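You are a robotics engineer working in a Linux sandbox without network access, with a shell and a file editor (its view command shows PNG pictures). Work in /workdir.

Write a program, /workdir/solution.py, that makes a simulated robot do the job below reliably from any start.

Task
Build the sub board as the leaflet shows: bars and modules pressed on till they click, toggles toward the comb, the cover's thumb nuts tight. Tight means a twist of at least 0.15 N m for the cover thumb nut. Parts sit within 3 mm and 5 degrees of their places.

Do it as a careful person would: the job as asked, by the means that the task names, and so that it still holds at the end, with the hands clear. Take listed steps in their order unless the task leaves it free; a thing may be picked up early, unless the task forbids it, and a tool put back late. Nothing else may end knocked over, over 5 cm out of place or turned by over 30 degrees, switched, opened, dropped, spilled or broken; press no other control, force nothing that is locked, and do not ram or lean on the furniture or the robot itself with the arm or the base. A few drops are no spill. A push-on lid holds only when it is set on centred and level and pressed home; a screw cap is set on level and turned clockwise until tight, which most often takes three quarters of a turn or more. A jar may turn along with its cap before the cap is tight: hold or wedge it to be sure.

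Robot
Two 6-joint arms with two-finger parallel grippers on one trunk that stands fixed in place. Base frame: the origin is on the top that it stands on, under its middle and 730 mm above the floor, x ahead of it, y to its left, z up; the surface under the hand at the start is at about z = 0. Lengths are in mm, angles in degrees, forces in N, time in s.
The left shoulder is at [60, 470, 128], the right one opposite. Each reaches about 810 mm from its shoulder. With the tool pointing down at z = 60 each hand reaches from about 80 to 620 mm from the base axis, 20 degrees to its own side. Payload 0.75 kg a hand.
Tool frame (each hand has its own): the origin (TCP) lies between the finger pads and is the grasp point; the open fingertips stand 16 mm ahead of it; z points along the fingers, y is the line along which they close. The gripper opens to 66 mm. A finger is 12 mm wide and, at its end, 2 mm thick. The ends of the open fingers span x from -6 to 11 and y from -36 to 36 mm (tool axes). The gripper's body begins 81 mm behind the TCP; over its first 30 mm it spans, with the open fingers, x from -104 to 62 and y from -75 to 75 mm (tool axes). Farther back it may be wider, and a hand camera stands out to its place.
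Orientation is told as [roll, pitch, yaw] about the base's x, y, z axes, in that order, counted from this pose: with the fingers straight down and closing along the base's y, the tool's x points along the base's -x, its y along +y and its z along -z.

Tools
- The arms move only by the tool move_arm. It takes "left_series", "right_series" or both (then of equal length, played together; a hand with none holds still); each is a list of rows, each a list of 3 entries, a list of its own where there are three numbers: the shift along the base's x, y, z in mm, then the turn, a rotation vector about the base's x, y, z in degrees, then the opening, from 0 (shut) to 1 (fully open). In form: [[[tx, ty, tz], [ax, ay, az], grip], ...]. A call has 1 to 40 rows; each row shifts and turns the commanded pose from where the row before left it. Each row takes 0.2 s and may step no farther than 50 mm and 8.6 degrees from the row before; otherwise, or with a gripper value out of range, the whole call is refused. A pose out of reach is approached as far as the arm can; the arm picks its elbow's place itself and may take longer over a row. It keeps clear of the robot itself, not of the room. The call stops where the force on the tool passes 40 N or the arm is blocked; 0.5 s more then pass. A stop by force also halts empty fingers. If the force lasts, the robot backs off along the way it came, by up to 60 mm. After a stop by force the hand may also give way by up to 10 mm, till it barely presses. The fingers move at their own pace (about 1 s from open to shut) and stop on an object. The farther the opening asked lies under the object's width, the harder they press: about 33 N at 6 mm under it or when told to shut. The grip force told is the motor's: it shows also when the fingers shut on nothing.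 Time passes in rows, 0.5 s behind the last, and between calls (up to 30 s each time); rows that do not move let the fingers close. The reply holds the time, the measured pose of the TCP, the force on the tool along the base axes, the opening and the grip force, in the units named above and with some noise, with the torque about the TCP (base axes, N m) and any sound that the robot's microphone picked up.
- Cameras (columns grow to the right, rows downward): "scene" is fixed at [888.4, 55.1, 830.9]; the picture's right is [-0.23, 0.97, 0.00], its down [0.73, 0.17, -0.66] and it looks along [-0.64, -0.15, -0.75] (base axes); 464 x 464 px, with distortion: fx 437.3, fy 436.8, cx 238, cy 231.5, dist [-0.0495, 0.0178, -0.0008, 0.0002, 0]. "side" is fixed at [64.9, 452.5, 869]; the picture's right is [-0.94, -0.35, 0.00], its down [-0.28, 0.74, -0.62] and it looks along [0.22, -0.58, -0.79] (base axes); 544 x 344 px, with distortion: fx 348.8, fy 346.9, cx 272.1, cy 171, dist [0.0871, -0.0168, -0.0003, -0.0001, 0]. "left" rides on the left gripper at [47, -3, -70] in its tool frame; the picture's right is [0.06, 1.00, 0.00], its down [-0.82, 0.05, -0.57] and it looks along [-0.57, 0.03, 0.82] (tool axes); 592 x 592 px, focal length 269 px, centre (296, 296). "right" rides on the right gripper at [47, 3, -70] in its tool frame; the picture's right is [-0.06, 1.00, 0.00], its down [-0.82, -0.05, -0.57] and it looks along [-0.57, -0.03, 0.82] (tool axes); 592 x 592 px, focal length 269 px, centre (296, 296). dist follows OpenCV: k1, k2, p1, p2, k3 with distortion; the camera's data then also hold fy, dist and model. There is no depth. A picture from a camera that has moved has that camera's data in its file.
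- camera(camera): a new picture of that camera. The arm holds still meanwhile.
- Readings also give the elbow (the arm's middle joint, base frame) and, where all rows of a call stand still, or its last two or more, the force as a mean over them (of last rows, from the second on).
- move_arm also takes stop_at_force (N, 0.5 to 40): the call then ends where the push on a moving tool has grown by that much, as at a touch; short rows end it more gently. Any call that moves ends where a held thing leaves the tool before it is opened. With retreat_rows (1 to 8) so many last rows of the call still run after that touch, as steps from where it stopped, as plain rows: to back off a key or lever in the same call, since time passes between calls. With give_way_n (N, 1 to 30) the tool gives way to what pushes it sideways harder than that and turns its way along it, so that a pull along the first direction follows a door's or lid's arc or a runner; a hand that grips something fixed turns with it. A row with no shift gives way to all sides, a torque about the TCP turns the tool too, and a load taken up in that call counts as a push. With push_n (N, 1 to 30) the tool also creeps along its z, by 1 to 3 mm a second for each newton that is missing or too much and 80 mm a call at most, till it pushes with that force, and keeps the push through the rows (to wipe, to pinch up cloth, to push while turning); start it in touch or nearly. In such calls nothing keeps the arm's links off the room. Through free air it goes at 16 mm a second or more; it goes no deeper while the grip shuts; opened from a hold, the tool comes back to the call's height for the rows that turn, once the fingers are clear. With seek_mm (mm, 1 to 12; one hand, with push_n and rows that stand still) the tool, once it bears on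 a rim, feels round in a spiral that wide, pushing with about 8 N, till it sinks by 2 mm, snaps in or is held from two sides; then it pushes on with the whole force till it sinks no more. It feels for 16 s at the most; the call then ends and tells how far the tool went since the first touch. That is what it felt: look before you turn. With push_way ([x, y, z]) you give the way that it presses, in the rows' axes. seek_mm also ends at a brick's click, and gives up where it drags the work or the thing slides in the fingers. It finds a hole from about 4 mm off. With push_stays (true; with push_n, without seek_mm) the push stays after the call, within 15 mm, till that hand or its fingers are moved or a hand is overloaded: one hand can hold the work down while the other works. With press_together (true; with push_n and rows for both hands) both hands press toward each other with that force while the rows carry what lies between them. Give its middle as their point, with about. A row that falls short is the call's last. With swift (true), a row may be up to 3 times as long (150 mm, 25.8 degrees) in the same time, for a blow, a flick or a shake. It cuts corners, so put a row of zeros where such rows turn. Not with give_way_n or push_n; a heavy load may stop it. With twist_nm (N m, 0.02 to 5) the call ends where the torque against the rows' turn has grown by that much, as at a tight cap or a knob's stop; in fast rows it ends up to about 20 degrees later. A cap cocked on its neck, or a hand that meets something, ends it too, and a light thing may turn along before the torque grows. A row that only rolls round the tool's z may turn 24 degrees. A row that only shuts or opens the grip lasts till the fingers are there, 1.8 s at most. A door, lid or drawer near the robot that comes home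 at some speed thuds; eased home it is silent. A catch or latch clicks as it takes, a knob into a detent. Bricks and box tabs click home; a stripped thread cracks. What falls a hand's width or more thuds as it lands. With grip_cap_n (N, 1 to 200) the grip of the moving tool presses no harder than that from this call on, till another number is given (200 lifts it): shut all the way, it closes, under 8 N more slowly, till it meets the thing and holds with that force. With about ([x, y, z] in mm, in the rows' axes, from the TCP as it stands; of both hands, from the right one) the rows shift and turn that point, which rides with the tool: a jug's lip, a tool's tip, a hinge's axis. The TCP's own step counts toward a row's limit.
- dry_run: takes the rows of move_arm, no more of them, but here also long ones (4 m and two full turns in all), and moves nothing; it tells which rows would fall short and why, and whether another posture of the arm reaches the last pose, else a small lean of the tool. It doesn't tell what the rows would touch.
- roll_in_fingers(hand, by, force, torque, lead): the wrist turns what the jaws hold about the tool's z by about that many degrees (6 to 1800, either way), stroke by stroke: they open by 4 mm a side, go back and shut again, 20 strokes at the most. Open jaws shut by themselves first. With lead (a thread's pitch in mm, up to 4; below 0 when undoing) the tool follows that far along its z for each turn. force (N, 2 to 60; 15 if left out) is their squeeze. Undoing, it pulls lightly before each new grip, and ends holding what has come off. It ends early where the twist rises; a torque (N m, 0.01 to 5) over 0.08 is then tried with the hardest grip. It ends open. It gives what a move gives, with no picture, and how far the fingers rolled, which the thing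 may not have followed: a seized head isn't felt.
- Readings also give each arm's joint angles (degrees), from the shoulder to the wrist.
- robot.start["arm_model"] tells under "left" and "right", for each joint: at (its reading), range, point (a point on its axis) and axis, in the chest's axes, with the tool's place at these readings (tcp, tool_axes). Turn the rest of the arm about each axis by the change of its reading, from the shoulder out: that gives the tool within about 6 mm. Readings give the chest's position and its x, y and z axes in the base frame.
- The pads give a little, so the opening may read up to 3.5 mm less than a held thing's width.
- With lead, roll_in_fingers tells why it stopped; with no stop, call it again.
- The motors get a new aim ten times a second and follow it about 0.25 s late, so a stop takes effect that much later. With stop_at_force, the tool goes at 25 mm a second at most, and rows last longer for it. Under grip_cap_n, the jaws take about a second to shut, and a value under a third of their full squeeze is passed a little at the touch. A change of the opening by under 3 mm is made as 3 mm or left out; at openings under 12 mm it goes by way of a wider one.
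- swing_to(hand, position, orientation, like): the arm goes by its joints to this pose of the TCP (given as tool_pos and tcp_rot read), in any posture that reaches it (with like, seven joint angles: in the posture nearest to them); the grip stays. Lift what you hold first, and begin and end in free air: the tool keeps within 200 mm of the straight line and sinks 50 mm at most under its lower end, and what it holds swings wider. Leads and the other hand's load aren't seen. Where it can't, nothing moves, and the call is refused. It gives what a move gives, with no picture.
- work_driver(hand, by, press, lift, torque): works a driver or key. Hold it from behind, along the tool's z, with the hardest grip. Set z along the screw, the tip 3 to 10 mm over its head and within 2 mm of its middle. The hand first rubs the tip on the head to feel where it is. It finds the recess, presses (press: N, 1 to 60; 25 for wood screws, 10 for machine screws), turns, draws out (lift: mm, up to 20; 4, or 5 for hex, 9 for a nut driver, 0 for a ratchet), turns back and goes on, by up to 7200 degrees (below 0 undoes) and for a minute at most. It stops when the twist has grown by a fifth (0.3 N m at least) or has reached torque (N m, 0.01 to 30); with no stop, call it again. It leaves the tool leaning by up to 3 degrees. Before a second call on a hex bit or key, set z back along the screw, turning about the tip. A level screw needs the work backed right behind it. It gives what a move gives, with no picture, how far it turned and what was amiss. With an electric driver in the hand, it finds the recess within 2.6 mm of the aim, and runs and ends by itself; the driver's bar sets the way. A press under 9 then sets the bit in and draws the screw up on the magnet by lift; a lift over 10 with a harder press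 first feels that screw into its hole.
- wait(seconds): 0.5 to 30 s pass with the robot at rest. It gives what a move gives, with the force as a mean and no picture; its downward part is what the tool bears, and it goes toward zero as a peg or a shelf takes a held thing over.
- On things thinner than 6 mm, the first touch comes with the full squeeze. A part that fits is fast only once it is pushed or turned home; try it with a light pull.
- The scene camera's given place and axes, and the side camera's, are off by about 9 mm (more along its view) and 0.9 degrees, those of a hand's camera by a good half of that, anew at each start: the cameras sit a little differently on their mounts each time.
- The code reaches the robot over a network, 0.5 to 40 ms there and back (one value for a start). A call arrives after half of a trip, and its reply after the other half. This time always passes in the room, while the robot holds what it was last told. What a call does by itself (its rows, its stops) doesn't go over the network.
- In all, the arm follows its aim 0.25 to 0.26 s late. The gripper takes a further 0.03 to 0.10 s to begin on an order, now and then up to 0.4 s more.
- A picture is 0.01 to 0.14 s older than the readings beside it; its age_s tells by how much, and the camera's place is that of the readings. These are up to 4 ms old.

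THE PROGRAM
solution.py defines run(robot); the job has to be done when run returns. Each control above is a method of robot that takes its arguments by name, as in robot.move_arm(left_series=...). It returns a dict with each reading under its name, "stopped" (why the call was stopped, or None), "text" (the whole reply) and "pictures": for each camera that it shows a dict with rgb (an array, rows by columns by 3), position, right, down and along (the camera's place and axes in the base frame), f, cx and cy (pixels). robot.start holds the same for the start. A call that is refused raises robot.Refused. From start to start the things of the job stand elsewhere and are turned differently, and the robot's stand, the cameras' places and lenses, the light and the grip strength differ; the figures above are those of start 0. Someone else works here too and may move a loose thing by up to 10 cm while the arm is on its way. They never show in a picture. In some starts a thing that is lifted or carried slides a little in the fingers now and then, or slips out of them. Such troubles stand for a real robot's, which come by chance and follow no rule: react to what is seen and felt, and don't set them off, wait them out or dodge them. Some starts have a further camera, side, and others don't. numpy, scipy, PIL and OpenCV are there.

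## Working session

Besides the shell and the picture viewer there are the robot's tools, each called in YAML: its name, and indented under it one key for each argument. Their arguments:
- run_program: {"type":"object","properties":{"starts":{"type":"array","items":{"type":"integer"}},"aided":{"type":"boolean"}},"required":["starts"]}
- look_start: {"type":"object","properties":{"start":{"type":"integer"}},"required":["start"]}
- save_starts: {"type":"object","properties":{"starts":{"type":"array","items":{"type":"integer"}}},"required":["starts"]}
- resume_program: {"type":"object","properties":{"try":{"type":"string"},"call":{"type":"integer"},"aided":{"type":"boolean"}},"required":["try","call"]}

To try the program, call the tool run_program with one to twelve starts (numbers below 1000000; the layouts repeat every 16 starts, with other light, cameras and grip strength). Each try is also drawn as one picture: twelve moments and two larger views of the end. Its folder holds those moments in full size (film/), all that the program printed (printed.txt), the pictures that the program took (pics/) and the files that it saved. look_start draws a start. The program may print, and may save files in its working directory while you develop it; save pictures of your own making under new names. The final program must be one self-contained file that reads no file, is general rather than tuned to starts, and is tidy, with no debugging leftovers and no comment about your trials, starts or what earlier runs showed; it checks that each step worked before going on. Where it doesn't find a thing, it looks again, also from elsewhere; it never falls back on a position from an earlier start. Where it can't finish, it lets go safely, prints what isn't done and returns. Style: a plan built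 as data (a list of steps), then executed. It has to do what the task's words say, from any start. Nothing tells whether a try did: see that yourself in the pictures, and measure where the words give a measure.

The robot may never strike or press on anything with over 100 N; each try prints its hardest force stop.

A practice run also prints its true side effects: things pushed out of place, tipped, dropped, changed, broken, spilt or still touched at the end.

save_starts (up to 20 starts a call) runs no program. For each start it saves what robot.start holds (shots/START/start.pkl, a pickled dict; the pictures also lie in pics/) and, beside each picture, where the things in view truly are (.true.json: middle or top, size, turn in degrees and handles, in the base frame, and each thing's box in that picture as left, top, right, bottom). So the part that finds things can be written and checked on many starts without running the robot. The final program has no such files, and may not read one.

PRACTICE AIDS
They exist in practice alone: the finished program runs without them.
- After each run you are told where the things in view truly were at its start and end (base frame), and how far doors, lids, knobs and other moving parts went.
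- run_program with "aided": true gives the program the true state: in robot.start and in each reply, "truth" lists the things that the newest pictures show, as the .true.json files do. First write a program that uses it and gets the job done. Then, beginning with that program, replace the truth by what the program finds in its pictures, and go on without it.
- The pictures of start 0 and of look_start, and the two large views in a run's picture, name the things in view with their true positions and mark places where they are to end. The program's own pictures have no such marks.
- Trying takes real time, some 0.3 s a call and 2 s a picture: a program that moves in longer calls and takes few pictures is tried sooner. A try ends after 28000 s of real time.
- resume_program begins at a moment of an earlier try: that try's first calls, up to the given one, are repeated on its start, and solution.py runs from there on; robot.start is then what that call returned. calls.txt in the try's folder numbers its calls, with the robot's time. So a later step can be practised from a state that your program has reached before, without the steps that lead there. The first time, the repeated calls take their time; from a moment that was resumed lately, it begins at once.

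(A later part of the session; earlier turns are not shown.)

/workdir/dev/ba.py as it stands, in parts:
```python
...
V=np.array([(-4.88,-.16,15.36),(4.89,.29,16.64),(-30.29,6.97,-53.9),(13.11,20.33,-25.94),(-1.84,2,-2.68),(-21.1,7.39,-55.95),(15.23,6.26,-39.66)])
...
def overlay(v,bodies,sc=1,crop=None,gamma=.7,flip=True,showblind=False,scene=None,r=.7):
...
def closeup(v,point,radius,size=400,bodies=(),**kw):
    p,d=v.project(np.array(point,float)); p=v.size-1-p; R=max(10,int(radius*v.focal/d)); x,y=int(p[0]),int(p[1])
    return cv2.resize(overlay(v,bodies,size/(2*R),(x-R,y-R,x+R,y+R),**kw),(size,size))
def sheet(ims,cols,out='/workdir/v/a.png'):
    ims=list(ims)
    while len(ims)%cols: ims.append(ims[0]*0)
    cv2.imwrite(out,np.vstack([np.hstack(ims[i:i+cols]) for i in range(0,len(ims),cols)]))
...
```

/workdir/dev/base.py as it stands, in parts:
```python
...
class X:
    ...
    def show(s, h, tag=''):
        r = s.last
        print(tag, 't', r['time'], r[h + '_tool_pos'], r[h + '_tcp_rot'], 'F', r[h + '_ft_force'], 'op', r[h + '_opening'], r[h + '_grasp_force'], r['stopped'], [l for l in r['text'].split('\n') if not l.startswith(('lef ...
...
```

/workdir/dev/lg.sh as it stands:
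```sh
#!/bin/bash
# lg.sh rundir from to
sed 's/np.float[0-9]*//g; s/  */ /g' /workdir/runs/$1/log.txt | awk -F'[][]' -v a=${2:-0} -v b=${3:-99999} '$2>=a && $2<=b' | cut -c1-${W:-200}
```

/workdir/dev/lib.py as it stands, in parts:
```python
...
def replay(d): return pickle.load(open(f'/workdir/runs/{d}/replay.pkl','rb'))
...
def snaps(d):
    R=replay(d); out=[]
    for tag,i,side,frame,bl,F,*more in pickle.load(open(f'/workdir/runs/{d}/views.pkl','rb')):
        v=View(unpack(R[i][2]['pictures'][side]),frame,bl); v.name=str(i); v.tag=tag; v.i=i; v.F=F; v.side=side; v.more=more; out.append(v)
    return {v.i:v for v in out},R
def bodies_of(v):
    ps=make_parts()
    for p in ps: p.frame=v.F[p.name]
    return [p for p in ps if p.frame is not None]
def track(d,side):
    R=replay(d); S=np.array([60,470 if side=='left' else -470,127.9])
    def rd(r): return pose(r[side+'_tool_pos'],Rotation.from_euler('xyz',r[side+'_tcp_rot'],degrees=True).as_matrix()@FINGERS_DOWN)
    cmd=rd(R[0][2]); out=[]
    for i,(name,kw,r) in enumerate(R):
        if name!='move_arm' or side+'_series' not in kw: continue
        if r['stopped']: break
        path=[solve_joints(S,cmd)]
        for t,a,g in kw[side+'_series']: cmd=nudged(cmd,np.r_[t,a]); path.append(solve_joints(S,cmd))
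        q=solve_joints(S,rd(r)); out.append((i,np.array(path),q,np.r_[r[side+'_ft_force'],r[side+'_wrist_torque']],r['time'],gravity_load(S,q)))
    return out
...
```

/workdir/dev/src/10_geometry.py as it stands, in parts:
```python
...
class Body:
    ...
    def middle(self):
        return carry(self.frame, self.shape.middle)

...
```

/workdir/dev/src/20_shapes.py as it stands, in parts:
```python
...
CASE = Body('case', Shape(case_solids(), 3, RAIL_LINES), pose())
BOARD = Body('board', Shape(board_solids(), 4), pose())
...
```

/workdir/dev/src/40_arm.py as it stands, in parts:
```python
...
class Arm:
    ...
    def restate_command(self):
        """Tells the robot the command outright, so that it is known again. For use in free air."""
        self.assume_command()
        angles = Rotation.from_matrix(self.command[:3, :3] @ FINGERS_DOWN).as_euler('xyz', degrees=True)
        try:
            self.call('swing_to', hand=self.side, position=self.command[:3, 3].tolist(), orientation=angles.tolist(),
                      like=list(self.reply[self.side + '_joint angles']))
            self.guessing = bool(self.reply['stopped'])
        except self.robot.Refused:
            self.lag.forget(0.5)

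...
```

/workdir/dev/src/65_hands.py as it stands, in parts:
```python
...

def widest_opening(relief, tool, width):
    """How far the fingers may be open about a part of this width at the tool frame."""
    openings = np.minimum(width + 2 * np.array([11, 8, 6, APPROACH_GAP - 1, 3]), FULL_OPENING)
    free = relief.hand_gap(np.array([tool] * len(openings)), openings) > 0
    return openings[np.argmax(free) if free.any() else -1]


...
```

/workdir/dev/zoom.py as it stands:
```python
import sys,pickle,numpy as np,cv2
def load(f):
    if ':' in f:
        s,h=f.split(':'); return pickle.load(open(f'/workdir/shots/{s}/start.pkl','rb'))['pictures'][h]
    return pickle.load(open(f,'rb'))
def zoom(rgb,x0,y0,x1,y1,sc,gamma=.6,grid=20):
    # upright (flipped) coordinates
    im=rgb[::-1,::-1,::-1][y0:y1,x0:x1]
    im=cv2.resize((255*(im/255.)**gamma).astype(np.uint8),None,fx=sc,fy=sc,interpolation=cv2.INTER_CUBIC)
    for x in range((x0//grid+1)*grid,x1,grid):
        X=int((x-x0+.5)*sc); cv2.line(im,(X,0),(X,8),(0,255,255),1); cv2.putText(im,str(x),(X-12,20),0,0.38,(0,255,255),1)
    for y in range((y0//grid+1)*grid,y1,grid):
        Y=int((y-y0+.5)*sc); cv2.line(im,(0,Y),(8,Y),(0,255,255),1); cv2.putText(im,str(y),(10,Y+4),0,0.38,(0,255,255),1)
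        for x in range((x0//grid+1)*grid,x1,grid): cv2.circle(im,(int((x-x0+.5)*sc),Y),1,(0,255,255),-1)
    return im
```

run_program:
  starts: [0,3,5,10]
  aided: true

```text
start 0: the program ran to its end; ended at 3211 s after 1999 calls; force stops 1, the hardest at 40 N; side effects: none; picture: runs/020_start0/film.png
truly, at the start (base frame, mm): comb busbar middle [426.0, -113.0, 30.0], turned -90.0 degrees; cable entry middle [149.0, -305.0, 12.0], turned -32.0 degrees; cable entry middle [243.0, -320.0, 27.0], turned 101.0 degrees; cable entry middle [226.0, -472.0, 27.0], turned -3.0 degrees; sub board cover middle [408.0, -373.0, 43.0], turned -90.0 degrees; main switch middle [484.0, 183.0, 33.0], turned -83.0 degrees; earth leakage breaker middle [408.0, 112.0, 55.0], turned -90.0 degrees; twenty five amp breaker middle [263.0, 152.0, 55.0], turned -90.0 degrees; twenty amp breaker middle [263.0, 277.0, 55.0], turned -90.0 degrees; twenty amp breaker middle [263.0, 87.0, 55.0], turned -90.0 degrees; ten amp breaker middle [408.0, 272.0, 55.0], turned -90.0 degrees; six amp breaker middle [263.0, 215.0, 55.0], turned -90.0 degrees; blank module middle [448.0, 37.0, 51.0], turned -90.0 degrees; earth bar middle [479.0, -207.0, 22.0], turned 37.0 degrees; neutral bar middle [474.0, -29.0, 22.0], turned -9.0 degrees; cover thumb nut middle [226.0, -560.0, 9.0], turned 144.0 degrees
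truly, at the end (base frame, mm): comb busbar middle [243.0, -111.0, 74.0], turned -90.0 degrees; cable entry middle [377.0, -147.0, 37.0], turned -90.0 degrees; cable entry middle [377.0, -92.0, 38.0], turned 90.0 degrees; cable entry middle [377.0, -38.0, 37.0], turned 90.0 degrees; sub board cover middle [288.0, -93.0, 76.0], turned -90.0 degrees; main switch middle [288.0, -21.0, 62.0], turned -90.0 degrees; earth leakage breaker middle [288.0, -57.0, 62.0], turned -90.0 degrees; twenty five amp breaker middle [288.0, -83.0, 62.0], turned -90.0 degrees; twenty amp breaker middle [288.0, -101.0, 62.0], turned -90.0 degrees; twenty amp breaker middle [289.0, -119.0, 62.0], turned -90.0 degrees; ten amp breaker middle [288.0, -137.0, 62.0], turned -90.0 degrees; six amp breaker middle [288.0, -155.0, 62.0], turned -90.0 degrees; blank module middle [288.0, -174.0, 58.0], turned 90.0 degrees; earth bar middle [349.0, -49.0, 34.0], turned 90.0 degrees; neutral bar middle [349.0, -135.0, 34.0], turned 90.0 degrees; cover thumb nut middle [354.0, -192.0, 100.0], turned 154.0 degrees

start 3: the program ran to its end; ended at 2174 s after 1310 calls; force stops 0; side effects: none; picture: runs/020_start3/film.png
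truly, at the start (base frame, mm): comb busbar middle [426.0, -113.0, 30.0], turned -90.0 degrees; cable entry middle [188.0, -376.0, 27.0], turned -172.0 degrees; cable entry middle [134.0, -292.0, 12.0], turned -88.0 degrees; cable entry middle [196.0, -483.0, 27.0], turned -45.0 degrees; sub board cover middle [408.0, -373.0, 43.0], turned -90.0 degrees; main switch middle [488.0, 203.0, 33.0], turned 19.0 degrees; earth leakage breaker middle [408.0, 112.0, 55.0], turned -90.0 degrees; twenty five amp breaker middle [263.0, 152.0, 55.0], turned -90.0 degrees; twenty amp breaker middle [263.0, 277.0, 55.0], turned -90.0 degrees; twenty amp breaker middle [263.0, 87.0, 55.0], turned -90.0 degrees; ten amp breaker middle [408.0, 272.0, 55.0], turned -90.0 degrees; six amp breaker middle [263.0, 215.0, 55.0], turned -90.0 degrees; blank module middle [448.0, 37.0, 51.0], turned -90.0 degrees; earth bar middle [475.0, -160.0, 22.0], turned 106.0 degrees; neutral bar middle [483.0, -70.0, 28.0], turned -90.0 degrees; cover thumb nut middle [130.0, -340.0, 9.0], turned 16.0 degrees
truly, at the end (base frame, mm): comb busbar middle [243.0, -111.0, 74.0], turned -90.0 degrees; cable entry middle [376.0, -38.0, 37.0], turned -90.0 degrees; cable entry middle [376.0, -148.0, 37.0], turned -90.0 degrees; cable entry middle [376.0, -93.0, 38.0], turned 90.0 degrees; sub board cover middle [287.0, -92.0, 76.0], turned -90.0 degrees; main switch middle [287.0, -21.0, 62.0], turned 90.0 degrees; earth leakage breaker middle [287.0, -57.0, 62.0], turned -90.0 degrees; twenty five amp breaker middle [287.0, -84.0, 62.0], turned -90.0 degrees; twenty amp breaker middle [287.0, -102.0, 62.0], turned -90.0 degrees; twenty amp breaker middle [288.0, -120.0, 62.0], turned -90.0 degrees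; ten amp breaker middle [288.0, -138.0, 62.0], turned -90.0 degrees; six amp breaker middle [287.0, -156.0, 62.0], turned -90.0 degrees; blank module middle [287.0, -174.0, 58.0], turned -90.0 degrees; earth bar middle [348.0, -50.0, 34.0], turned 90.0 degrees; neutral bar middle [348.0, -136.0, 34.0], turned 90.0 degrees; cover thumb nut middle [353.0, -193.0, 100.0], turned 111.0 degrees

start 5: the program ran to its end; ended at 4740 s after 2148 calls; force stops 0; side effects: none; picture: runs/020_start5/film.png
truly, at the start (base frame, mm): comb busbar middle [427.0, -113.0, 30.0], turned -90.0 degrees; cable entry middle [269.0, -310.0, 27.0], turned -157.0 degrees; cable entry middle [148.0, -289.0, 12.0], turned -178.0 degrees; cable entry middle [165.0, -386.0, 12.0], turned 105.0 degrees; sub board cover middle [433.0, -410.0, 43.0], turned 179.0 degrees; main switch middle [487.0, 202.0, 33.0], turned -1.0 degrees; earth leakage breaker middle [408.0, 112.0, 55.0], turned -90.0 degrees; twenty five amp breaker middle [263.0, 152.0, 55.0], turned -90.0 degrees; twenty amp breaker middle [263.0, 277.0, 55.0], turned -90.0 degrees; twenty amp breaker middle [263.0, 87.0, 55.0], turned -90.0 degrees; ten amp breaker middle [408.0, 272.0, 55.0], turned -90.0 degrees; six amp breaker middle [263.0, 215.0, 55.0], turned -90.0 degrees; blank module middle [448.0, 37.0, 51.0], turned -90.0 degrees; earth bar middle [351.0, -286.0, 22.0], turned -16.0 degrees; neutral bar middle [442.0, -280.0, 22.0], turned -2.0 degrees; cover thumb nut middle [220.0, -247.0, 24.0], turned 176.0 degrees
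truly, at the end (base frame, mm): comb busbar middle [244.0, -110.0, 73.0], turned -90.0 degrees; cable entry middle [377.0, -37.0, 35.0], turned -90.0 degrees; cable entry middle [377.0, -93.0, 38.0], turned -90.0 degrees; cable entry middle [376.0, -148.0, 35.0], turned 90.0 degrees; sub board cover middle [433.0, -410.0, 43.0], turned 179.0 degrees; main switch middle [288.0, -21.0, 61.0], turned 90.0 degrees; earth leakage breaker middle [288.0, -57.0, 61.0], turned -90.0 degrees; twenty five amp breaker middle [288.0, -84.0, 61.0], turned -90.0 degrees; twenty amp breaker middle [288.0, -102.0, 61.0], turned -90.0 degrees; twenty amp breaker middle [288.0, -120.0, 61.0], turned -90.0 degrees; ten amp breaker middle [288.0, -137.0, 61.0], turned -90.0 degrees; six amp breaker middle [288.0, -156.0, 61.0], turned -90.0 degrees; blank module middle [288.0, -174.0, 57.0], turned -90.0 degrees; earth bar middle [348.0, -50.0, 32.0], turned 90.0 degrees; neutral bar middle [348.0, -136.0, 32.0], turned -90.0 degrees; cover thumb nut middle [220.0, -247.0, 24.0], turned 176.0 degrees
Not done: comb busbar, sub board cover, cover thumb nut, cover thumb nut. Stopped at the first of them: there is no way to take hold of it.

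start 10: the program ran to its end; ended at 1152 s after 590 calls; force stops 37, the hardest at 111 N; side effects: none; picture: runs/020_start10/film.png
truly, at the start (base frame, mm): comb busbar middle [426.0, -130.0, 22.0], turned 97.0 degrees; cable entry middle [127.0, -164.0, 12.0], turned 62.0 degrees; cable entry middle [132.0, -330.0, 12.0], turned -137.0 degrees; cable entry middle [228.0, -435.0, 27.0], turned -144.0 degrees; sub board cover middle [408.0, -323.0, 43.0], turned -90.0 degrees; main switch middle [339.0, 212.0, 55.0], turned 0.0 degrees; earth leakage breaker middle [474.0, 163.0, 33.0], turned 83.0 degrees; twenty five amp breaker middle [263.0, 202.0, 55.0], turned -90.0 degrees; twenty amp breaker middle [263.0, 327.0, 55.0], turned -90.0 degrees; twenty amp breaker middle [263.0, 137.0, 55.0], turned -90.0 degrees; ten amp breaker middle [408.0, 322.0, 55.0], turned -90.0 degrees; six amp breaker middle [263.0, 265.0, 55.0], turned -90.0 degrees; blank module middle [448.0, 87.0, 51.0], turned -90.0 degrees; earth bar middle [483.0, -106.0, 28.0], turned -90.0 degrees; neutral bar middle [417.0, -16.0, 22.0], turned -115.0 degrees; cover thumb nut middle [163.0, -249.0, 9.0], turned 10.0 degrees
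truly, at the end (base frame, mm): comb busbar middle [425.0, -128.0, 22.0], turned 97.0 degrees; cable entry middle [376.0, -96.0, 35.0], turned 90.0 degrees; cable entry middle [376.0, -41.0, 38.0], turned -90.0 degrees; cable entry middle [376.0, 14.0, 35.0], turned 90.0 degrees; sub board cover middle [408.0, -321.0, 43.0], turned -90.0 degrees; main switch middle [288.0, 32.0, 61.0], turned -91.0 degrees; earth leakage breaker middle [288.0, -4.0, 61.0], turned -91.0 degrees; twenty five amp breaker middle [161.0, 10.0, 18.0], turned -14.0 degrees; twenty amp breaker middle [263.0, 329.0, 55.0], turned -90.0 degrees; twenty amp breaker middle [263.0, 139.0, 55.0], turned -90.0 degrees; ten amp breaker middle [408.0, 324.0, 55.0], turned -90.0 degrees; six amp breaker middle [263.0, 267.0, 55.0], turned -90.0 degrees; blank module middle [448.0, 89.0, 51.0], turned -90.0 degrees; earth bar middle [348.0, 2.0, 32.0], turned 90.0 degrees; neutral bar middle [348.0, -84.0, 32.0], turned -90.0 degrees; cover thumb nut middle [163.0, -249.0, 9.0], turned 10.0 degrees
Not done: twenty five amp breaker, twenty amp breaker, twenty amp breaker, ten amp breaker, six amp breaker, blank module, comb busbar, sub board cover, cover thumb nut, cover thumb nut. Stopped at the first of them: the hand cannot get down there.
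```

```bash
cd /workdir/dev; for r in 0 3 5 10; do echo "=== $r"; ./lg.sh 020_start$r | grep -c . ; W=150 ./lg.sh 020_start$r | grep "MISHAP\|DETOUR\|SURVEY\|cpu\|seek\|reloc\|NOT LOC" | cut -c1-130 | head -32; done
```

```text
=== 0
1070
[21] SURVEY missing []
[350] MISHAP neutral bar it does not go in
[350] DETOUR [ 120. -140. 0.]
[466] MISHAP neutral bar it does not go in
[466] DETOUR [ 120. -140. 0.]
[595] MISHAP neutral bar it does not go in
[595] DETOUR [ 120. -140. 0.]
[715] MISHAP neutral bar it does not go in
[715] DETOUR [ 120. -140. 0.]
[839] MISHAP neutral bar it does not go in
[839] DETOUR [ 120. -140. 0.]
[961] MISHAP neutral bar it does not go in
[961] DETOUR [ 120. -140. 0.]
[1408] MISHAP blank module the fingers did not get hold of it
[1999] cpu 325.95
=== 3
528
[21] SURVEY missing ['neutral bar']
[62] MISHAP cable entry the way is blocked
[241] seek neutral bar 240 -290 [('neutral bar', array([462.98, -87.32, 33.48]))]
[249] seek neutral bar 462.98 -87.32 []
[253] seek neutral bar 462.98 -87.32 []
[257] seek neutral bar 440 -20 []
[261] seek neutral bar 440 -200 []
[265] seek neutral bar 290 -90 [('neutral bar', array([483.01, -70.14, 28.3 ]))]
[273] MISHAP neutral bar the fingers did not get hold of it
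[282] MISHAP neutral bar the fingers did not get hold of it
[1310] cpu 271.21
=== 5
725
[22] SURVEY missing ['cover thumb nut 0']
[759] MISHAP comb busbar it does not sit in its place
[767] seek comb busbar 243.40 -110.31 []
[771] seek comb busbar 243.40 -110.31 []
[775] seek comb busbar 290 -90 []
[777] relocate 0.40 425.86 False
[777] NOT LOCATED
[779] seek comb busbar 150 -130 []
[783] seek comb busbar 240 -290 [('cover thumb nut 0', array([ 266.46, -426.15, 22.98]))]
[787] seek comb busbar 440 -200 []
[791] seek comb busbar 440 -20 []
[795] seek comb busbar 150 -330 []
[800] seek comb busbar 140 120 []
[804] seek comb busbar 300 200 []
[808] seek comb busbar 450 180 []
[811] NOT LOCATED
[813] seek comb busbar 400 -440 []
[817] seek comb busbar 220 -490 []
[822] seek comb busbar 320 370 []
[827] seek comb busbar 290 -90 []
[831] seek comb busbar 150 -130 []
[835] seek comb busbar 240 -290 []
[839] seek comb busbar 440 -200 []
[843] seek comb busbar 440 -20 [('comb busbar', array([ 228.88, -132.4 , 30.55]))]
[843] MISHAP comb busbar there is no way to take hold of it
[847] seek comb busbar 228.88 -132.40 []
[851] seek comb busbar 228.88 -132.40 []
[855] seek comb busbar 290 -90 []
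[859] seek comb busbar 150 -130 []
[863] seek comb busbar 240 -290 []
[867] seek comb busbar 150 -330 []
[871] seek comb busbar 440 -200 []
=== 10
310
[22] SURVEY missing []
[147] MISHAP earth bar the fingers did not get hold of it
[156] seek earth bar 483.05 -156.26 []
[160] seek earth bar 483.05 -156.26 []
[164] seek earth bar 440 -200 []
[168] seek earth bar 440 -20 []
[172] seek earth bar 290 -90 [('earth bar', array([461.52, -96.93, 28.37]))]
[245] seek neutral bar 120.00 -240.00 [('neutral bar', array([ 120.52, -238.89, 34.28]))]
[253] seek neutral bar 120.52 -238.89 [('neutral bar', array([ 120.44, -238.97, 34.38]))]
[261] seek neutral bar 120.44 -238.97 [('neutral bar', array([ 120.35, -238.58, 34.34]))]
[269] seek neutral bar 120.35 -238.58 [('neutral bar', array([ 120.49, -238.72, 34.2 ]))]
[277] seek neutral bar 120.49 -238.72 [('neutral bar', array([ 120.46, -238.44, 34.51]))]
[285] seek neutral bar 120.46 -238.44 [('neutral bar', array([ 120.43, -238.37, 34.51]))]
[293] seek neutral bar 120.43 -238.37 [('neutral bar', array([ 120.85, -238.51, 33.8 ]))]
[301] seek neutral bar 120.85 -238.51 [('neutral bar', array([ 121.99, -237.94, 34.39]))]
[522] MISHAP twenty five amp breaker it does not go in
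[522] DETOUR [120. -80. 0.]
[525] MISHAP twenty five amp breaker the way is blocked
[525] DETOUR [120. 60. 0.]
[528] MISHAP twenty five amp breaker the way is blocked
[528] DETOUR [120. -80. 0.]
[531] MISHAP twenty five amp breaker the way is blocked
[531] DETOUR [120. 60. 0.]
[534] MISHAP twenty five amp breaker the way is blocked
[534] DETOUR [120. -80. 0.]
[537] MISHAP twenty five amp breaker the way is blocked
[537] DETOUR [120. 60. 0.]
[540] MISHAP twenty five amp breaker the way is blocked
[540] DETOUR [120. -80. 0.]
[543] MISHAP twenty five amp breaker the way is blocked
[543] DETOUR [120. 60. 0.]
[546] MISHAP twenty five amp breaker the way is blocked
```

```bash
cd /workdir/dev; W=210 ./lg.sh 020_start10 | awk '/CHECKPOINT earth leak/{f=1} f' | head -60
```

```text
[441] CHECKPOINT earth leakage breaker
[441] LEG twenty five amp breaker left (0, -1.0, 62) True [262.89 151.98 15.03] [288. -84. 21.] 0.10
[445] examine twenty five amp breaker [((0.6), (0.83))] [0.61] [ 0.21 -0.16 -0.21 -0.3 -0.03 0.07]
[448] descent [-0.59 -0.4 0.5 -0.1 -0.02 -0.06] [ 0.7 -1. 3.4]
[449] grip 44.20 45 [-0.49 -0.81 1.11 -0.1 -0.02 0.04] [-0.1 0.4 -0.6 -0. 0. -0.1]
[451] in hand twenty five amp breaker 0.73 0.73 [ 0.32 -0.07 0.01 0.14 0.23 0.09] [ 0.4 -0.14 0.09 0.23 0.33 0.15]
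[453] in hand twenty five amp breaker 0.66 0.66 [ 0.24 -0.06 0. 0.14 0.15 0.06] [ 0.34 -0.18 0.07 0.29 0.26 0.13]
[457] in hand twenty five amp breaker 0.15 0.26 [-0.77 -0.04 0.1 0. -0.29 -0.04] [-1.27 -0.14 -3.56 0.34 1.19 0.06]
[458] SAID ['stopped in row 4 (left hand): the force on the tool passed its limit at 40 N (the readings are from after the stop); the commanded pose is now the measured one']
[459] SAID ['stopped in row 15 (left hand): the force on the tool passed its limit at 40 N (the readings are from after the stop); the commanded pose is now the measured one']
[460] SAID ['stopped in row 15 (left hand): the force on the tool passed its limit at 40 N (the readings are from after the stop); the commanded pose is now the measured one']
[461] SAID ['stopped in row 15 (left hand): the force on the tool passed its limit at 40 N (the readings are from after the stop); the commanded pose is now the measured one']
[462] SAID ['stopped in row 15 (left hand): the force on the tool passed its limit at 40 N (the readings are from after the stop); the commanded pose is now the measured one']
[464] SAID ['stopped in row 11 (left hand): the force on the tool passed its limit at 40 N (the readings are from after the stop); the commanded pose is now the measured one']
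[464] lined up 6 [ 9.26 26.43 -51.23 6.86 2.15 1.37]
[465] SAID ['stopped in row 19 (left hand): the force on the tool passed its limit at 40 N (the readings are from after the stop); the commanded pose is now the measured one']
[468] in hand twenty five amp breaker 0.16 0.27 [-0.83 -0.12 -0.3 0.06 0.06 -0.03] [-1.2 0.03 -2.56 0.14 2.51 -0.2 ]
[469] SAID ['stopped in row 9 (left hand): the force on the tool passed its limit at 40 N (the readings are from after the stop); the commanded pose is now the measured one']
[470] SAID ['stopped in row 16 (left hand): the force on the tool passed its limit at 40 N (the readings are from after the stop); the commanded pose is now the measured one']
[472] SAID ['stopped in row 16 (left hand): the force on the tool passed its limit at 40 N (the readings are from after the stop); the commanded pose is now the measured one']
[473] SAID ['stopped in row 15 (left hand): the force on the tool passed its limit at 40 N (the readings are from after the stop); the commanded pose is now the measured one']
[474] SAID ['stopped in row 16 (left hand): the force on the tool passed its limit at 40 N (the readings are from after the stop); the commanded pose is now the measured one']
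[475] lined up 6 [ 15.49 24.26 -52.92 7.49 2.02 2.8 ]
[476] SAID ['stopped in row 15 (left hand): the force on the tool passed its limit at 40 N (the readings are from after the stop); the commanded pose is now the measured one']
[479] in hand twenty five amp breaker 0.15 0.25 [-0.74 0.01 -0.34 0.05 0.06 -0.04] [-1.04 -0.19 -3.31 0.37 2.32 -0.03]
[480] SAID ['stopped in row 13 (left hand): the force on the tool passed its limit at 40 N (the readings are from after the stop); the commanded pose is now the measured one']
[483] SAID ['stopped in row 15 (left hand): the force on the tool passed its limit at 41 N (the readings are from after the stop); the commanded pose is now the measured one']
[486] lined up 6 [ 22.47 21.15 -53.76 7.39 1.99 3.88]
[487] SAID ['stopped in row 6 (left hand): the force on the tool passed its limit at 45 N (the readings are from after the stop); the commanded pose is now the measured one']
[490] in hand twenty five amp breaker 0.16 0.28 [-0.8 -0.07 -0.27 0.02 0.06 0.03] [-1.18 0.02 -2.67 0.15 2.51 0.05]
[491] SAID ['stopped in row 18 (left hand): the force on the tool passed its limit at 41 N (the readings are from after the stop); the commanded pose is now the measured one']
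[492] SAID ['stopped in row 16 (left hand): the force on the tool passed its limit at 40 N (the readings are from after the stop); the commanded pose is now the measured one']
[495] SAID ['stopped in row 19 (left hand): the force on the tool passed its limit at 44 N (the readings are from after the stop); the commanded pose is now the measured one']
[497] SAID ['stopped in row 19 (left hand): the force on the tool passed its limit at 40 N (the readings are from after the stop); the commanded pose is now the measured one']
[497] lined up 6 [ 26.64 19.85 -55.33 8.18 2.44 4.95]
[498] SAID ['stopped in row 21 (left hand): the force on the tool passed its limit at 40 N (the readings are from after the stop); the commanded pose is now the measured one']
[501] in hand twenty five amp breaker 0.16 0.20 [-0.74 -0.06 -0.22 0. -0.05 -0.03] [-1.16 -0.05 -4.63 0.32 -2.24 0.13]
[502] SAID ['stopped in row 16 (left hand): the force on the tool passed its limit at 40 N (the readings are from after the stop); the commanded pose is now the measured one']
[503] SAID ['stopped in row 17 (left hand): the force on the tool passed its limit at 40 N (the readings are from after the stop); the commanded pose is now the measured one']
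[504] SAID ['stopped in row 17 (left hand): the force on the tool passed its limit at 40 N (the readings are from after the stop); the commanded pose is now the measured one']
[505] SAID ['stopped in row 17 (left hand): the force on the tool passed its limit at 40 N (the readings are from after the stop); the commanded pose is now the measured one']
[506] SAID ['stopped in row 17 (left hand): the force on the tool passed its limit at 40 N (the readings are from after the stop); the commanded pose is now the measured one']
[508] SAID ['stopped in row 19 (left hand): the force on the tool passed its limit at 42 N (the readings are from after the stop); the commanded pose is now the measured one']
[508] lined up 6 [ 29.06 17.56 -55.94 8.26 2.96 5.56]
[509] SAID ['stopped in row 20 (left hand): the force on the tool passed its limit at 40 N (the readings are from after the stop); the commanded pose is now the measured one']
[512] in hand twenty five amp breaker 0.10 0.30 [-0.1 0.13 0.18 0.13 0. -0.11] [-2.12 0.16 -4.63 -0.14 0.89 -0.14]
[513] SAID ['stopped in row 15 (left hand): the force on the tool passed its limit at 40 N (the readings are from after the stop); the commanded pose is now the measured one']
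[514] SAID ['stopped in row 17 (left hand): the force on the tool passed its limit at 40 N (the readings are from after the stop); the commanded pose is now the measured one']
[515] SAID ['stopped in row 17 (left hand): the force on the tool passed its limit at 40 N (the readings are from after the stop); the commanded pose is now the measured one']
[516] SAID ['stopped in row 17 (left hand): the force on the tool passed its limit at 40 N (the readings are from after the stop); the commanded pose is now the measured one']
[517] SAID ['stopped in row 17 (left hand): the force on the tool passed its limit at 40 N (the readings are from after the stop); the commanded pose is now the measured one']
[519] SAID ['stopped in row 16 (left hand): the force on the tool passed its limit at 40 N (the readings are from after the stop); the commanded pose is now the measured one']
[519] lined up 6 [ 27.89 11.04 -58.72 8.11 1.62 3.26]
[520] SAID ['stopped in row 20 (left hand): the force on the tool passed its limit at 40 N (the readings are from after the stop); the commanded pose is now the measured one']
[522] MISHAP twenty five amp breaker it does not go in
[522] DETOUR [120. -80. 0.]
[525] MISHAP twenty five amp breaker the way is blocked
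[525] DETOUR [120. 60. 0.]
[528] MISHAP twenty five amp breaker the way is blocked
[528] DETOUR [120. -80. 0.]
```

```bash
cd /workdir/runs; ls -ld --time-style=full-iso 020_* | cut -c25-; ls -l --time-style=full-iso 020_start0 020_start10 | cut -c25- | head -40; du -sh /workdir/runs; df -h /workdir | tail -1
```

```text
 4096 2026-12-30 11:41:27.789376193 +0000 020_start0
 4096 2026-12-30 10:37:15.309235388 +0000 020_start10
 4096 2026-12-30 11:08:15.013303359 +0000 020_start3
 4096 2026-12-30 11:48:56.649392599 +0000 020_start5


    43598 1970-01-01 00:00:00.000000000 +0000 calls.txt
   387787 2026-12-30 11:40:32.149374160 +0000 cmds.pkl
     4096 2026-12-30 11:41:27.593376186 +0000 film
  1216379 1970-01-01 00:00:00.000000000 +0000 film.png
    88325 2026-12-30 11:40:32.277261538 +0000 log.txt
    24576 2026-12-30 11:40:26.213102179 +0000 pics
        0 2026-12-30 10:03:25.881692048 +0000 printed.txt
 61646996 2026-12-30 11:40:32.269374164 +0000 replay.pkl
   115878 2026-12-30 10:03:25.468636903 +0000 solution.py
   407129 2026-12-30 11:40:32.138846906 +0000 states.pkl
   577329 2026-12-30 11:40:32.133374159 +0000 views.pkl



    12012 1970-01-01 00:00:00.000000000 +0000 calls.txt
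   102368 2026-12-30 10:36:43.893234240 +0000 cmds.pkl
     4096 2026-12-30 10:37:14.993235377 +0000 film
  1255099 1970-01-01 00:00:00.000000000 +0000 film.png
    28551 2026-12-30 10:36:44.059470327 +0000 log.txt
    12288 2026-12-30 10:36:16.079215885 +0000 pics
      249 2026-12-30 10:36:27.673233647 +0000 printed.txt
 29791136 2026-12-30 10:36:44.049234246 +0000 replay.pkl
   115878 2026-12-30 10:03:26.215814168 +0000 solution.py
   178350 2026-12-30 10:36:43.888432558 +0000 states.pkl
   246718 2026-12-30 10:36:43.885234240 +0000 views.pkl
1.9G	/workdir/runs
/dev/vda        252G  3.4G   78G   5% /
```

```bash
cd /workdir/dev; cat u2.py | head -30; cat v1.py; grep -n "def closeup" -A22 ba.py; grep -n "def sheet" -A8 ba.py; grep -n "def overlay" -A12 ba.py
```

```text
from lib import *
d=sys.argv[1]
V,R=snaps(d); ks=sorted(V)
for a,b in zip(ks,ks[1:]):
    v=V[a]
    if v.tag and V[b].tag==v.tag and len(sys.argv)>2 and sys.argv[2] in v.tag:
        w=V[b]; p=[p for p in bodies_of(w) if p.name==w.tag][0]
        ts=[t for t in R[b][2]['truth'] if t['name'] in p.name]
        if not ts: continue
        t=min(ts,key=lambda t:np.linalg.norm(np.array(t['centre'])-p.middle()))
        z=p.corners()[:,2]
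        print(b,p.name[:12],p.middle(),p.middle()-t['centre'],'tilt',round(angle(p.frame[:3,2],Z),1),t['tilt'],'ft',np.array([z.min(),z.max()])-t['foot_top_z'])
from lib import *
ims=[]
for a in sys.argv[1:]:
    n,name=a.split(':'); n=int(n); vs,bases,R=survey(n); F=pickle.load(open(f'found{n}.pkl','rb')); ps=make_parts()
    for p in ps: p.frame=F[p.name]
    p=[p for p in ps if name in p.name][0]; m=p.middle()
    v=min(vs,key=lambda v:np.linalg.norm(v.project(m)[0]-(296,330))+1e3*(v.project(m)[1]<0))
    print(a,m,'down',p.frame[2,:3].round(2),'long axis',p.frame[:3,1].round(2),[t for t in truth(n) if t[0] in p.name])
    v.name=a; ims.append(closeup(v,m,85,440,[p],r=.6))
sheet(ims,3)
50:def closeup(v,point,radius,size=400,bodies=(),**kw):
51-    p,d=v.project(np.array(point,float)); p=v.size-1-p; R=max(10,int(radius*v.focal/d)); x,y=int(p[0]),int(p[1])
52-    return cv2.resize(overlay(v,bodies,size/(2*R),(x-R,y-R,x+R,y+R),**kw),(size,size))
53-def sheet(ims,cols,out='/workdir/v/a.png'):
54-    ims=list(ims)
55-    while len(ims)%cols: ims.append(ims[0]*0)
56-    cv2.imwrite(out,np.vstack([np.hstack(ims[i:i+cols]) for i in range(0,len(ims),cols)]))
57-class Par(dict):
58-    __getattr__=dict.__getitem__
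59-def mkbodies(build,P): return [Body(n,Shape(s,sp,l),F) for n,s,l,sp,F in build(P)]
60-def placed(spec,base,own,pts):
61-    n,s,l,sp,F=spec; n0,s0,l0,sp0,F0=base; out=pts.copy(); k=own>=0
62-    lo0=np.array([b.low for b in s0]); hi0=np.array([b.high for b in s0]); lo=np.array([b.low for b in s]); hi=np.array([b.high for b in s])
63-    t=(pts[k]-lo0[own[k]])/np.maximum((hi0-lo0)[own[k]],1e-9); out[k]=lo[own[k]]+t*(hi-lo)[own[k]]
64-    if (~k).any():
65-        L0=np.array(l0,float)[-1-own[~k]]; L=np.array(l,float)[-1-own[~k]]
66-        t=np.linalg.norm(pts[~k]-L0[:,0],axis=1)/np.linalg.norm(L0[:,1]-L0[:,0],axis=1); out[~k]=L[:,0]+t[:,None]*(L[:,1]-L[:,0])
67-    return carry(F,out)
68-def adjust(build,P,free,views,widths,prior=3.,cams=True,most=1500,only=None,show=True,campri=(30,10)):
69-    P0=Par(P); free=list(free); n=len(views) if cams else 0; N=6*n+len(free)
70-    for w in widths:
71-        specs=build(P); bodies=mkbodies(build,P); H=np.zeros((N,N)); g=np.zeros(N); pert=[]
72-        for k in free: Q=Par(P); Q[k]+=.01; pert.append(build(Q))
53:def sheet(ims,cols,out='/workdir/v/a.png'):
54-    ims=list(ims)
55-    while len(ims)%cols: ims.append(ims[0]*0)
56-    cv2.imwrite(out,np.vstack([np.hstack(ims[i:i+cols]) for i in range(0,len(ims),cols)]))
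57-class Par(dict):
58-    __getattr__=dict.__getitem__
59-def mkbodies(build,P): return [Body(n,Shape(s,sp,l),F) for n,s,l,sp,F in build(P)]
60-def placed(spec,base,own,pts):
61-    n,s,l,sp,F=spec; n0,s0,l0,sp0,F0=base; out=pts.copy(); k=own>=0
35:def overlay(v,bodies,sc=1,crop=None,gamma=.7,flip=True,showblind=False,scene=None,r=.7):
36-    im=(255*(np.clip(v.rgb,0,255)/255)**gamma).astype(np.uint8)[:,:,::-1].copy()
37-    if showblind:
38-        g=np.mgrid[0:im.shape[0],0:im.shape[1]].reshape(2,-1).T[:,::-1].astype(float); m=np.isfinite(v.blind_depth(g)).reshape(im.shape[:2]).astype(np.uint8)
39-        im[(cv2.dilate(m,np.ones((3,3),np.uint8))-m)>0]=(255,0,255)
40-    pts=[v.project(carry(b.frame,seen_edges(v,b,scene or bodies,5000).points))[0] for b in bodies]
41-    H,W=im.shape[:2]
42-    if flip: im=im[::-1,::-1]; pts=[np.array([W-1,H-1])-p for p in pts]
43-    x0,y0,x1,y1=crop or (0,0,W,H)
44-    pad=600; im=cv2.copyMakeBorder(np.ascontiguousarray(im),pad,pad,pad,pad,0)[y0+pad:y1+pad,x0+pad:x1+pad]
45-    im=cv2.resize(im,None,fx=sc,fy=sc,interpolation=cv2.INTER_CUBIC)
46-    for i,P in enumerate(pts):
47-        for p in P: cv2.circle(im,tuple(np.int32(((p-[x0,y0]+.5)*sc-.5)*16)),int(16*r),[(0,0,255),(0,255,0),(255,0,255),(0,255,255),(255,255,0)][i%5],-1,cv2.LINE_AA,4)
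```

```bash
cd /workdir/dev; cat > w1.py <<'EOF'
# w1.py run calls... : hand views with the believed bodies; name=only these bodies; R=radius close-up about that body
from lib import *
d=sys.argv[1]; V,R=snaps(d); ims=[]; only=os.environ.get('B'); rad=float(os.environ.get('R',0)); size=int(os.environ.get('S',440))
for a in sys.argv[2:]:
    i=min(V,key=lambda k:abs(k-int(a))); v=V[i]; bs=bodies_of(v); show=[b for b in bs if (only in b.name if only else b.name==v.tag)]
    if os.environ.get('RAW'): draw=[]
    else: draw=show+([CASE] if os.environ.get('C') else [])
    if rad:
        pt=np.array(eval(os.environ['P'])) if os.environ.get('P') else show[0].middle()
        ims.append(closeup(v,pt,rad,size,draw,scene=bs+[CASE,BOARD],r=.6))
    else: ims.append(cv2.resize(overlay(v,draw,1,scene=bs+[CASE,BOARD],r=.6),(size,size)))
sheet(ims,min(len(ims),int(os.environ.get('N',3))))
EOF
cat > w2.py <<'EOF'
# w2.py run side from to name: readings and truth
from lib import *
R=replay(sys.argv[1]); s=sys.argv[2]
for i in range(int(sys.argv[3]),int(sys.argv[4])+1):
    n,kw,r=R[i]; t=[(*map(int,t['centre']),int(t['yaw']),t['tilt']) for t in r.get('truth',[]) if len(sys.argv)>5 and sys.argv[5] in t['name']]
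    print(i,n[:6],len(kw.get(s+'_series',[])),np.round(r[s+'_tool_pos']).astype(int),np.round(r[s+'_tcp_rot']).astype(int),np.round(r[s+'_ft_force']).astype(int),r[s+'_opening'],np.round(r[s+'_joint angles'])[[0,1,3,4,5,6]].astype(int),t)
EOF
python3 w2.py 020_start10 left 451 460 five; python3 w1.py 020_start10 453 457 468
```

```text
Traceback (most recent call last):
  File "/workdir/dev/w2.py", line 6, in <module>
    print(i,n[:6],len(kw.get(s+'_series',[])),np.round(r[s+'_tool_pos']).astype(int),np.round(r[s+'_tcp_rot']).astype(int),np.round(r[s+'_ft_force']).astype(int),r[s+'_opening'],np.round(r[s+'_joint angles'])[[0,1,3,4,5,6]].astype(int),t)
                                                       ~^^^^^^^^^^^^^^^
KeyError: 'left_tool_pos'
```

```bash
cd /workdir/dev; sed -i "s/^    print(i,n\[:6\]/    if n=='camera': print(i,n,t); continue\n    print(i,n[:6]/" w2.py; python3 w2.py 020_start10 left 451 460 five
```

```text
451 camera [(264, 201, 87, -90, 0)]
452 move_a 14 [281 -40 188] [  2  -2 -89] [-2  5 -1] 44.2 [ 67  51  15  -1 111 -22] [(284, -31, 154, -90, 1)]
453 camera [(284, -31, 154, -90, 1)]
454 move_a 5 [274 -28 168] [  1  -1 -88] [  7 -16   4] 44.2 [ 67  41  39  -1  99 -22] [(277, -19, 135, -90, 1)]
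455 move_a 3 [279 -31 174] [  2  -1 -88] [-7 14 -6] 44.2 [ 67  43  34  -1 102 -22] [(282, -22, 141, -90, 0)]
456 move_a 9 [277 -60 156] [  4  -7 -90] [-5  3 25] 44.4 [ 68  43  38  -1  91 -22] [(281, -42, 129, -89, 32)]
457 camera [(281, -43, 129, -89, 32)]
458 move_a 12 [276 -61 154] [  4  -8 -90] [-3  8 -4] 44.2 [ 68  43  39  -1  90 -22] [(281, -44, 127, -89, 35)]
459 move_a 15 [274 -58 156] [  4  -8 -91] [0 1 1] 44.2 [ 68  40  43  -1  88 -22] [(279, -41, 129, -89, 34)]
460 move_a 15 [273 -58 156] [  4  -8 -91] [ 1 -3  0] 44.2 [ 68  40  43  -1  88 -22] [(278, -41, 129, -89, 35)]
```

View /workdir/v/a.png

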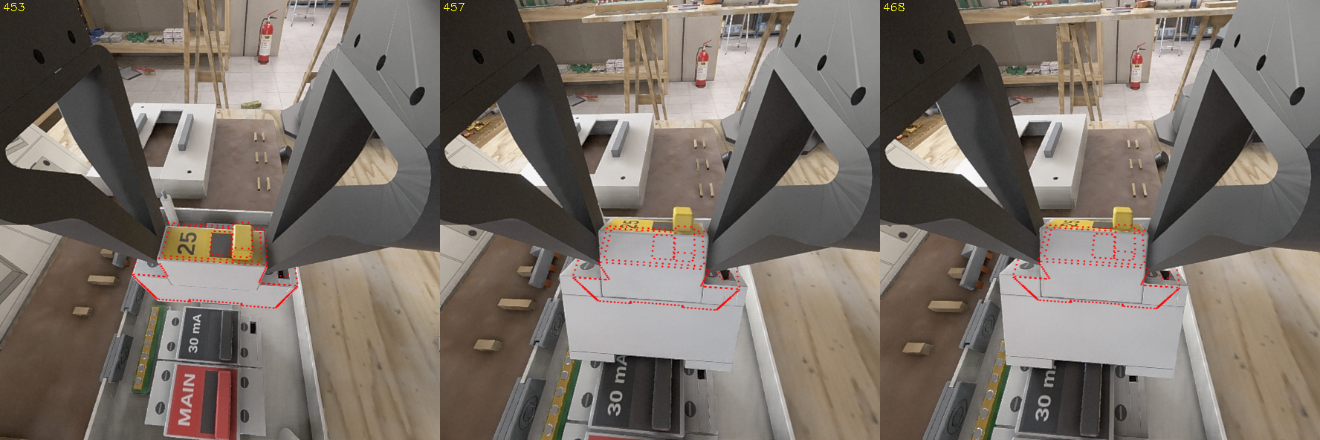

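```bash
cd /workdir/dev; W=140 ./lg.sh 020_start10 520 600 | grep -v "DETOUR\|MISHAP" | sed 's/the force on the tool passed its limit//; s/(the readings.*//' | head -14; grep -o "^\[[0-9]*\].*limit at [0-9]* N" ../runs/020_start10/log.txt | awk '$(NF-1)>46{print $1,$(NF-1)}'; python3 w2.py 020_start10 left 520 532 five;  python3 w2.py 020_start10 left 578 590 five; grep -h "SAID" ../runs/020_start{0,3,5}/log.txt | cut -c1-250
```

```text
[520] SAID ['stopped in row 20 (left hand):  at 40 N 
[554] SAID ['stopped (left hand):  at 111 N 
[556] in hand twenty five amp breaker 0.01 0.21 [-0.01 0.02 0.01 0.01 -0. 0.01] [ 4.2 -0.13 -7.18 0.3 7.46 -0.35]
[557] SAID ['stopped in row 9 (left hand):  at 44 N 
[574] relocate 0.40 562.55 False
[574] NOT LOCATED
[574] in hand twenty five amp breaker 0.03 0.17 [-0.14 0.02 -0.03 0.01 0.01 -0.01] [ -5.07 0.17 -7.45 0.08 -12.01 -0.08]
[575] SAID ['stopped in row 11 (left hand): the arm was blocked; the commanded pose is now the measured one']
[581] in hand twenty five amp breaker 0.02 0.19 [ 0.04 -0.01 0.03 0.01 -0.01 0.01] [ -7.85 -0.3 -5.9 0.03 -13.84 -0.28]
[582] SAID ['stopped in row 21 (left hand): the arm was blocked (hand on something outside); the commanded pose is now the measured one']
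[589] cpu 239.76
[554] 111
520 move_a 25 [252 -39 162] [  4 -11 -93] [ 2 -7  3] 44.2 [ 69  31  59   0  79 -24] [(257, -26, 133, -91, 20)]
521 move_a 1 [252 -39 162] [  4 -11 -93] [ 2 -5  3] 44.2 [ 69  31  59   0  79 -24] [(257, -26, 133, -91, 20)]
522 move_a 6 [268 -23 183] [  1  -2 -87] [ 4 -9  2] 44.2 [ 67  38  41  -1  99 -20] [(271, -6, 157, -87, 29)]
523 move_a 14 [232 -42 222] [  7  -2 -83] [-2  8 -4] 44.2 [ 74  47  17  -7 113 -12] [(237, -24, 195, -79, 30)]
524 move_a 14 [233 -41 226] [  7  -2 -82] [-1  4  0] 44.2 [ 74  49  13  -8 115 -12] [(238, -23, 198, -79, 30)]
525 move_a 15 [233 -40 226] [  7  -2 -82] [ 0  1 -1] 44.2 [ 74  49  13  -8 116 -12] [(238, -22, 199, -79, 30)]
526 move_a 11 [230 -40 226] [  7  -2 -83] [ 0  0 -3] 44.2 [ 74  49  13  -8 116 -12] [(235, -22, 199, -80, 30)]
527 move_a 15 [230 -40 226] [  7  -2 -83] [ 0  0 -2] 44.2 [ 74  49  12  -8 116 -12] [(235, -22, 199, -80, 30)]
528 move_a 16 [230 -40 227] [  7  -1 -83] [ 1 -1 -3] 44.2 [ 74  49  12  -8 116 -12] [(234, -21, 199, -80, 30)]
529 move_a 10 [229 -40 227] [  7  -1 -83] [ 0 -1 -2] 44.2 [ 74  49  12  -8 116 -12] [(233, -21, 200, -80, 30)]
530 move_a 14 [227 -40 227] [  7  -1 -83] [ 0 -2 -2] 44.2 [ 74  49  12  -8 116 -12] [(232, -22, 200, -79, 30)]
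531 move_a 15 [227 -40 228] [  7  -1 -83] [ 0 -1 -3] 44.2 [ 74  49  12  -8 116 -12] [(232, -22, 200, -79, 30)]
532 move_a 11 [226 -40 228] [  7  -2 -83] [ 0 -3 -4] 44.2 [ 75  49  13  -8 116 -12] [(231, -22, 201, -79, 30)]
578 move_a 18 [144 -75 169] [  4  -1 -55] [-1  6 -6] 44.2 [ 83  58   5  -4 118  26] [(136, -50, 166, 29, 90)]
579 move_a 4 [138 -74 174] [  2   0 -57] [  2 -10   6] 44.2 [ 83  59   2  -3 119  25] [(131, -49, 171, 37, 90)]
580 swing_ 0 [214 -31  67] [ 11  16 -46] [-1  1  0] 44.2 [ 74  72   1  -2 127  25] [(203, -8, 73, 102, 107)]
581 camera [(203, -8, 73, 102, 107)]
582 move_a 21 [214 -30  67] [ 10  17 -46] [-1  2 -2] 44.2 [ 73  72   1  -2 127  25] [(204, -8, 73, 105, 108)]
583 move_a 7 [213 -30  69] [ 10  18 -46] [-2  4 -3] 44.2 [ 73  69   6  -1 125  25] [(202, -7, 75, 106, 108)]
584 move_a 3 [213 -29  66] [ 10  18 -46] [-2  4 -1] 44.2 [ 73  69   7  -1 125  25] [(203, -6, 72, 106, 109)]
585 move_a 1 [208 -32  64] [ 10  18 -47] [-2  1 -2] 57.0 [ 74  68  10  -1 123  25] [(163, 11, 28, -11, 58)]
586 move_a 5 [208 -31  64] [ 10  18 -47] [-2 -1 -4] 57.0 [ 74  67  11  -1 123  25] [(161, 10, 18, -14, 74)]
587 move_a 21 [210 -30  66] [ 10  18 -46] [-1  0 -4] 57.1 [ 74  67  11  -1 123  25] [(161, 10, 18, -14, 74)]
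588 move_a 21 [212 -28  69] [ 10  18 -46] [-1 -2 -6] 57.3 [ 73  67  11  -1 123  25] [(161, 10, 18, -14, 74)]
589 move_a 21 [213 -28  70] [ 10  18 -46] [ 0 -2 -4] 57.3 [ 73  66  11  -1 123  25] [(161, 10, 18, -14, 74)]
[958] SAID ['stopped in row 2 (right hand): the force on the tool passed its limit at 40 N (the readings are from after the stop); the commanded pose is now the measured one']Traceback (most recent call last):
  File "/workdir/dev/w2.py", line 5, in <module>
    n,kw,r=R[i]; t=[(*map(int,t['centre']),int(t['yaw']),t['tilt']) for t in r.get('truth',[]) if len(sys.argv)>5 and sys.argv[5] in t['name']]
           ~^^^
IndexError: list index out of range
```

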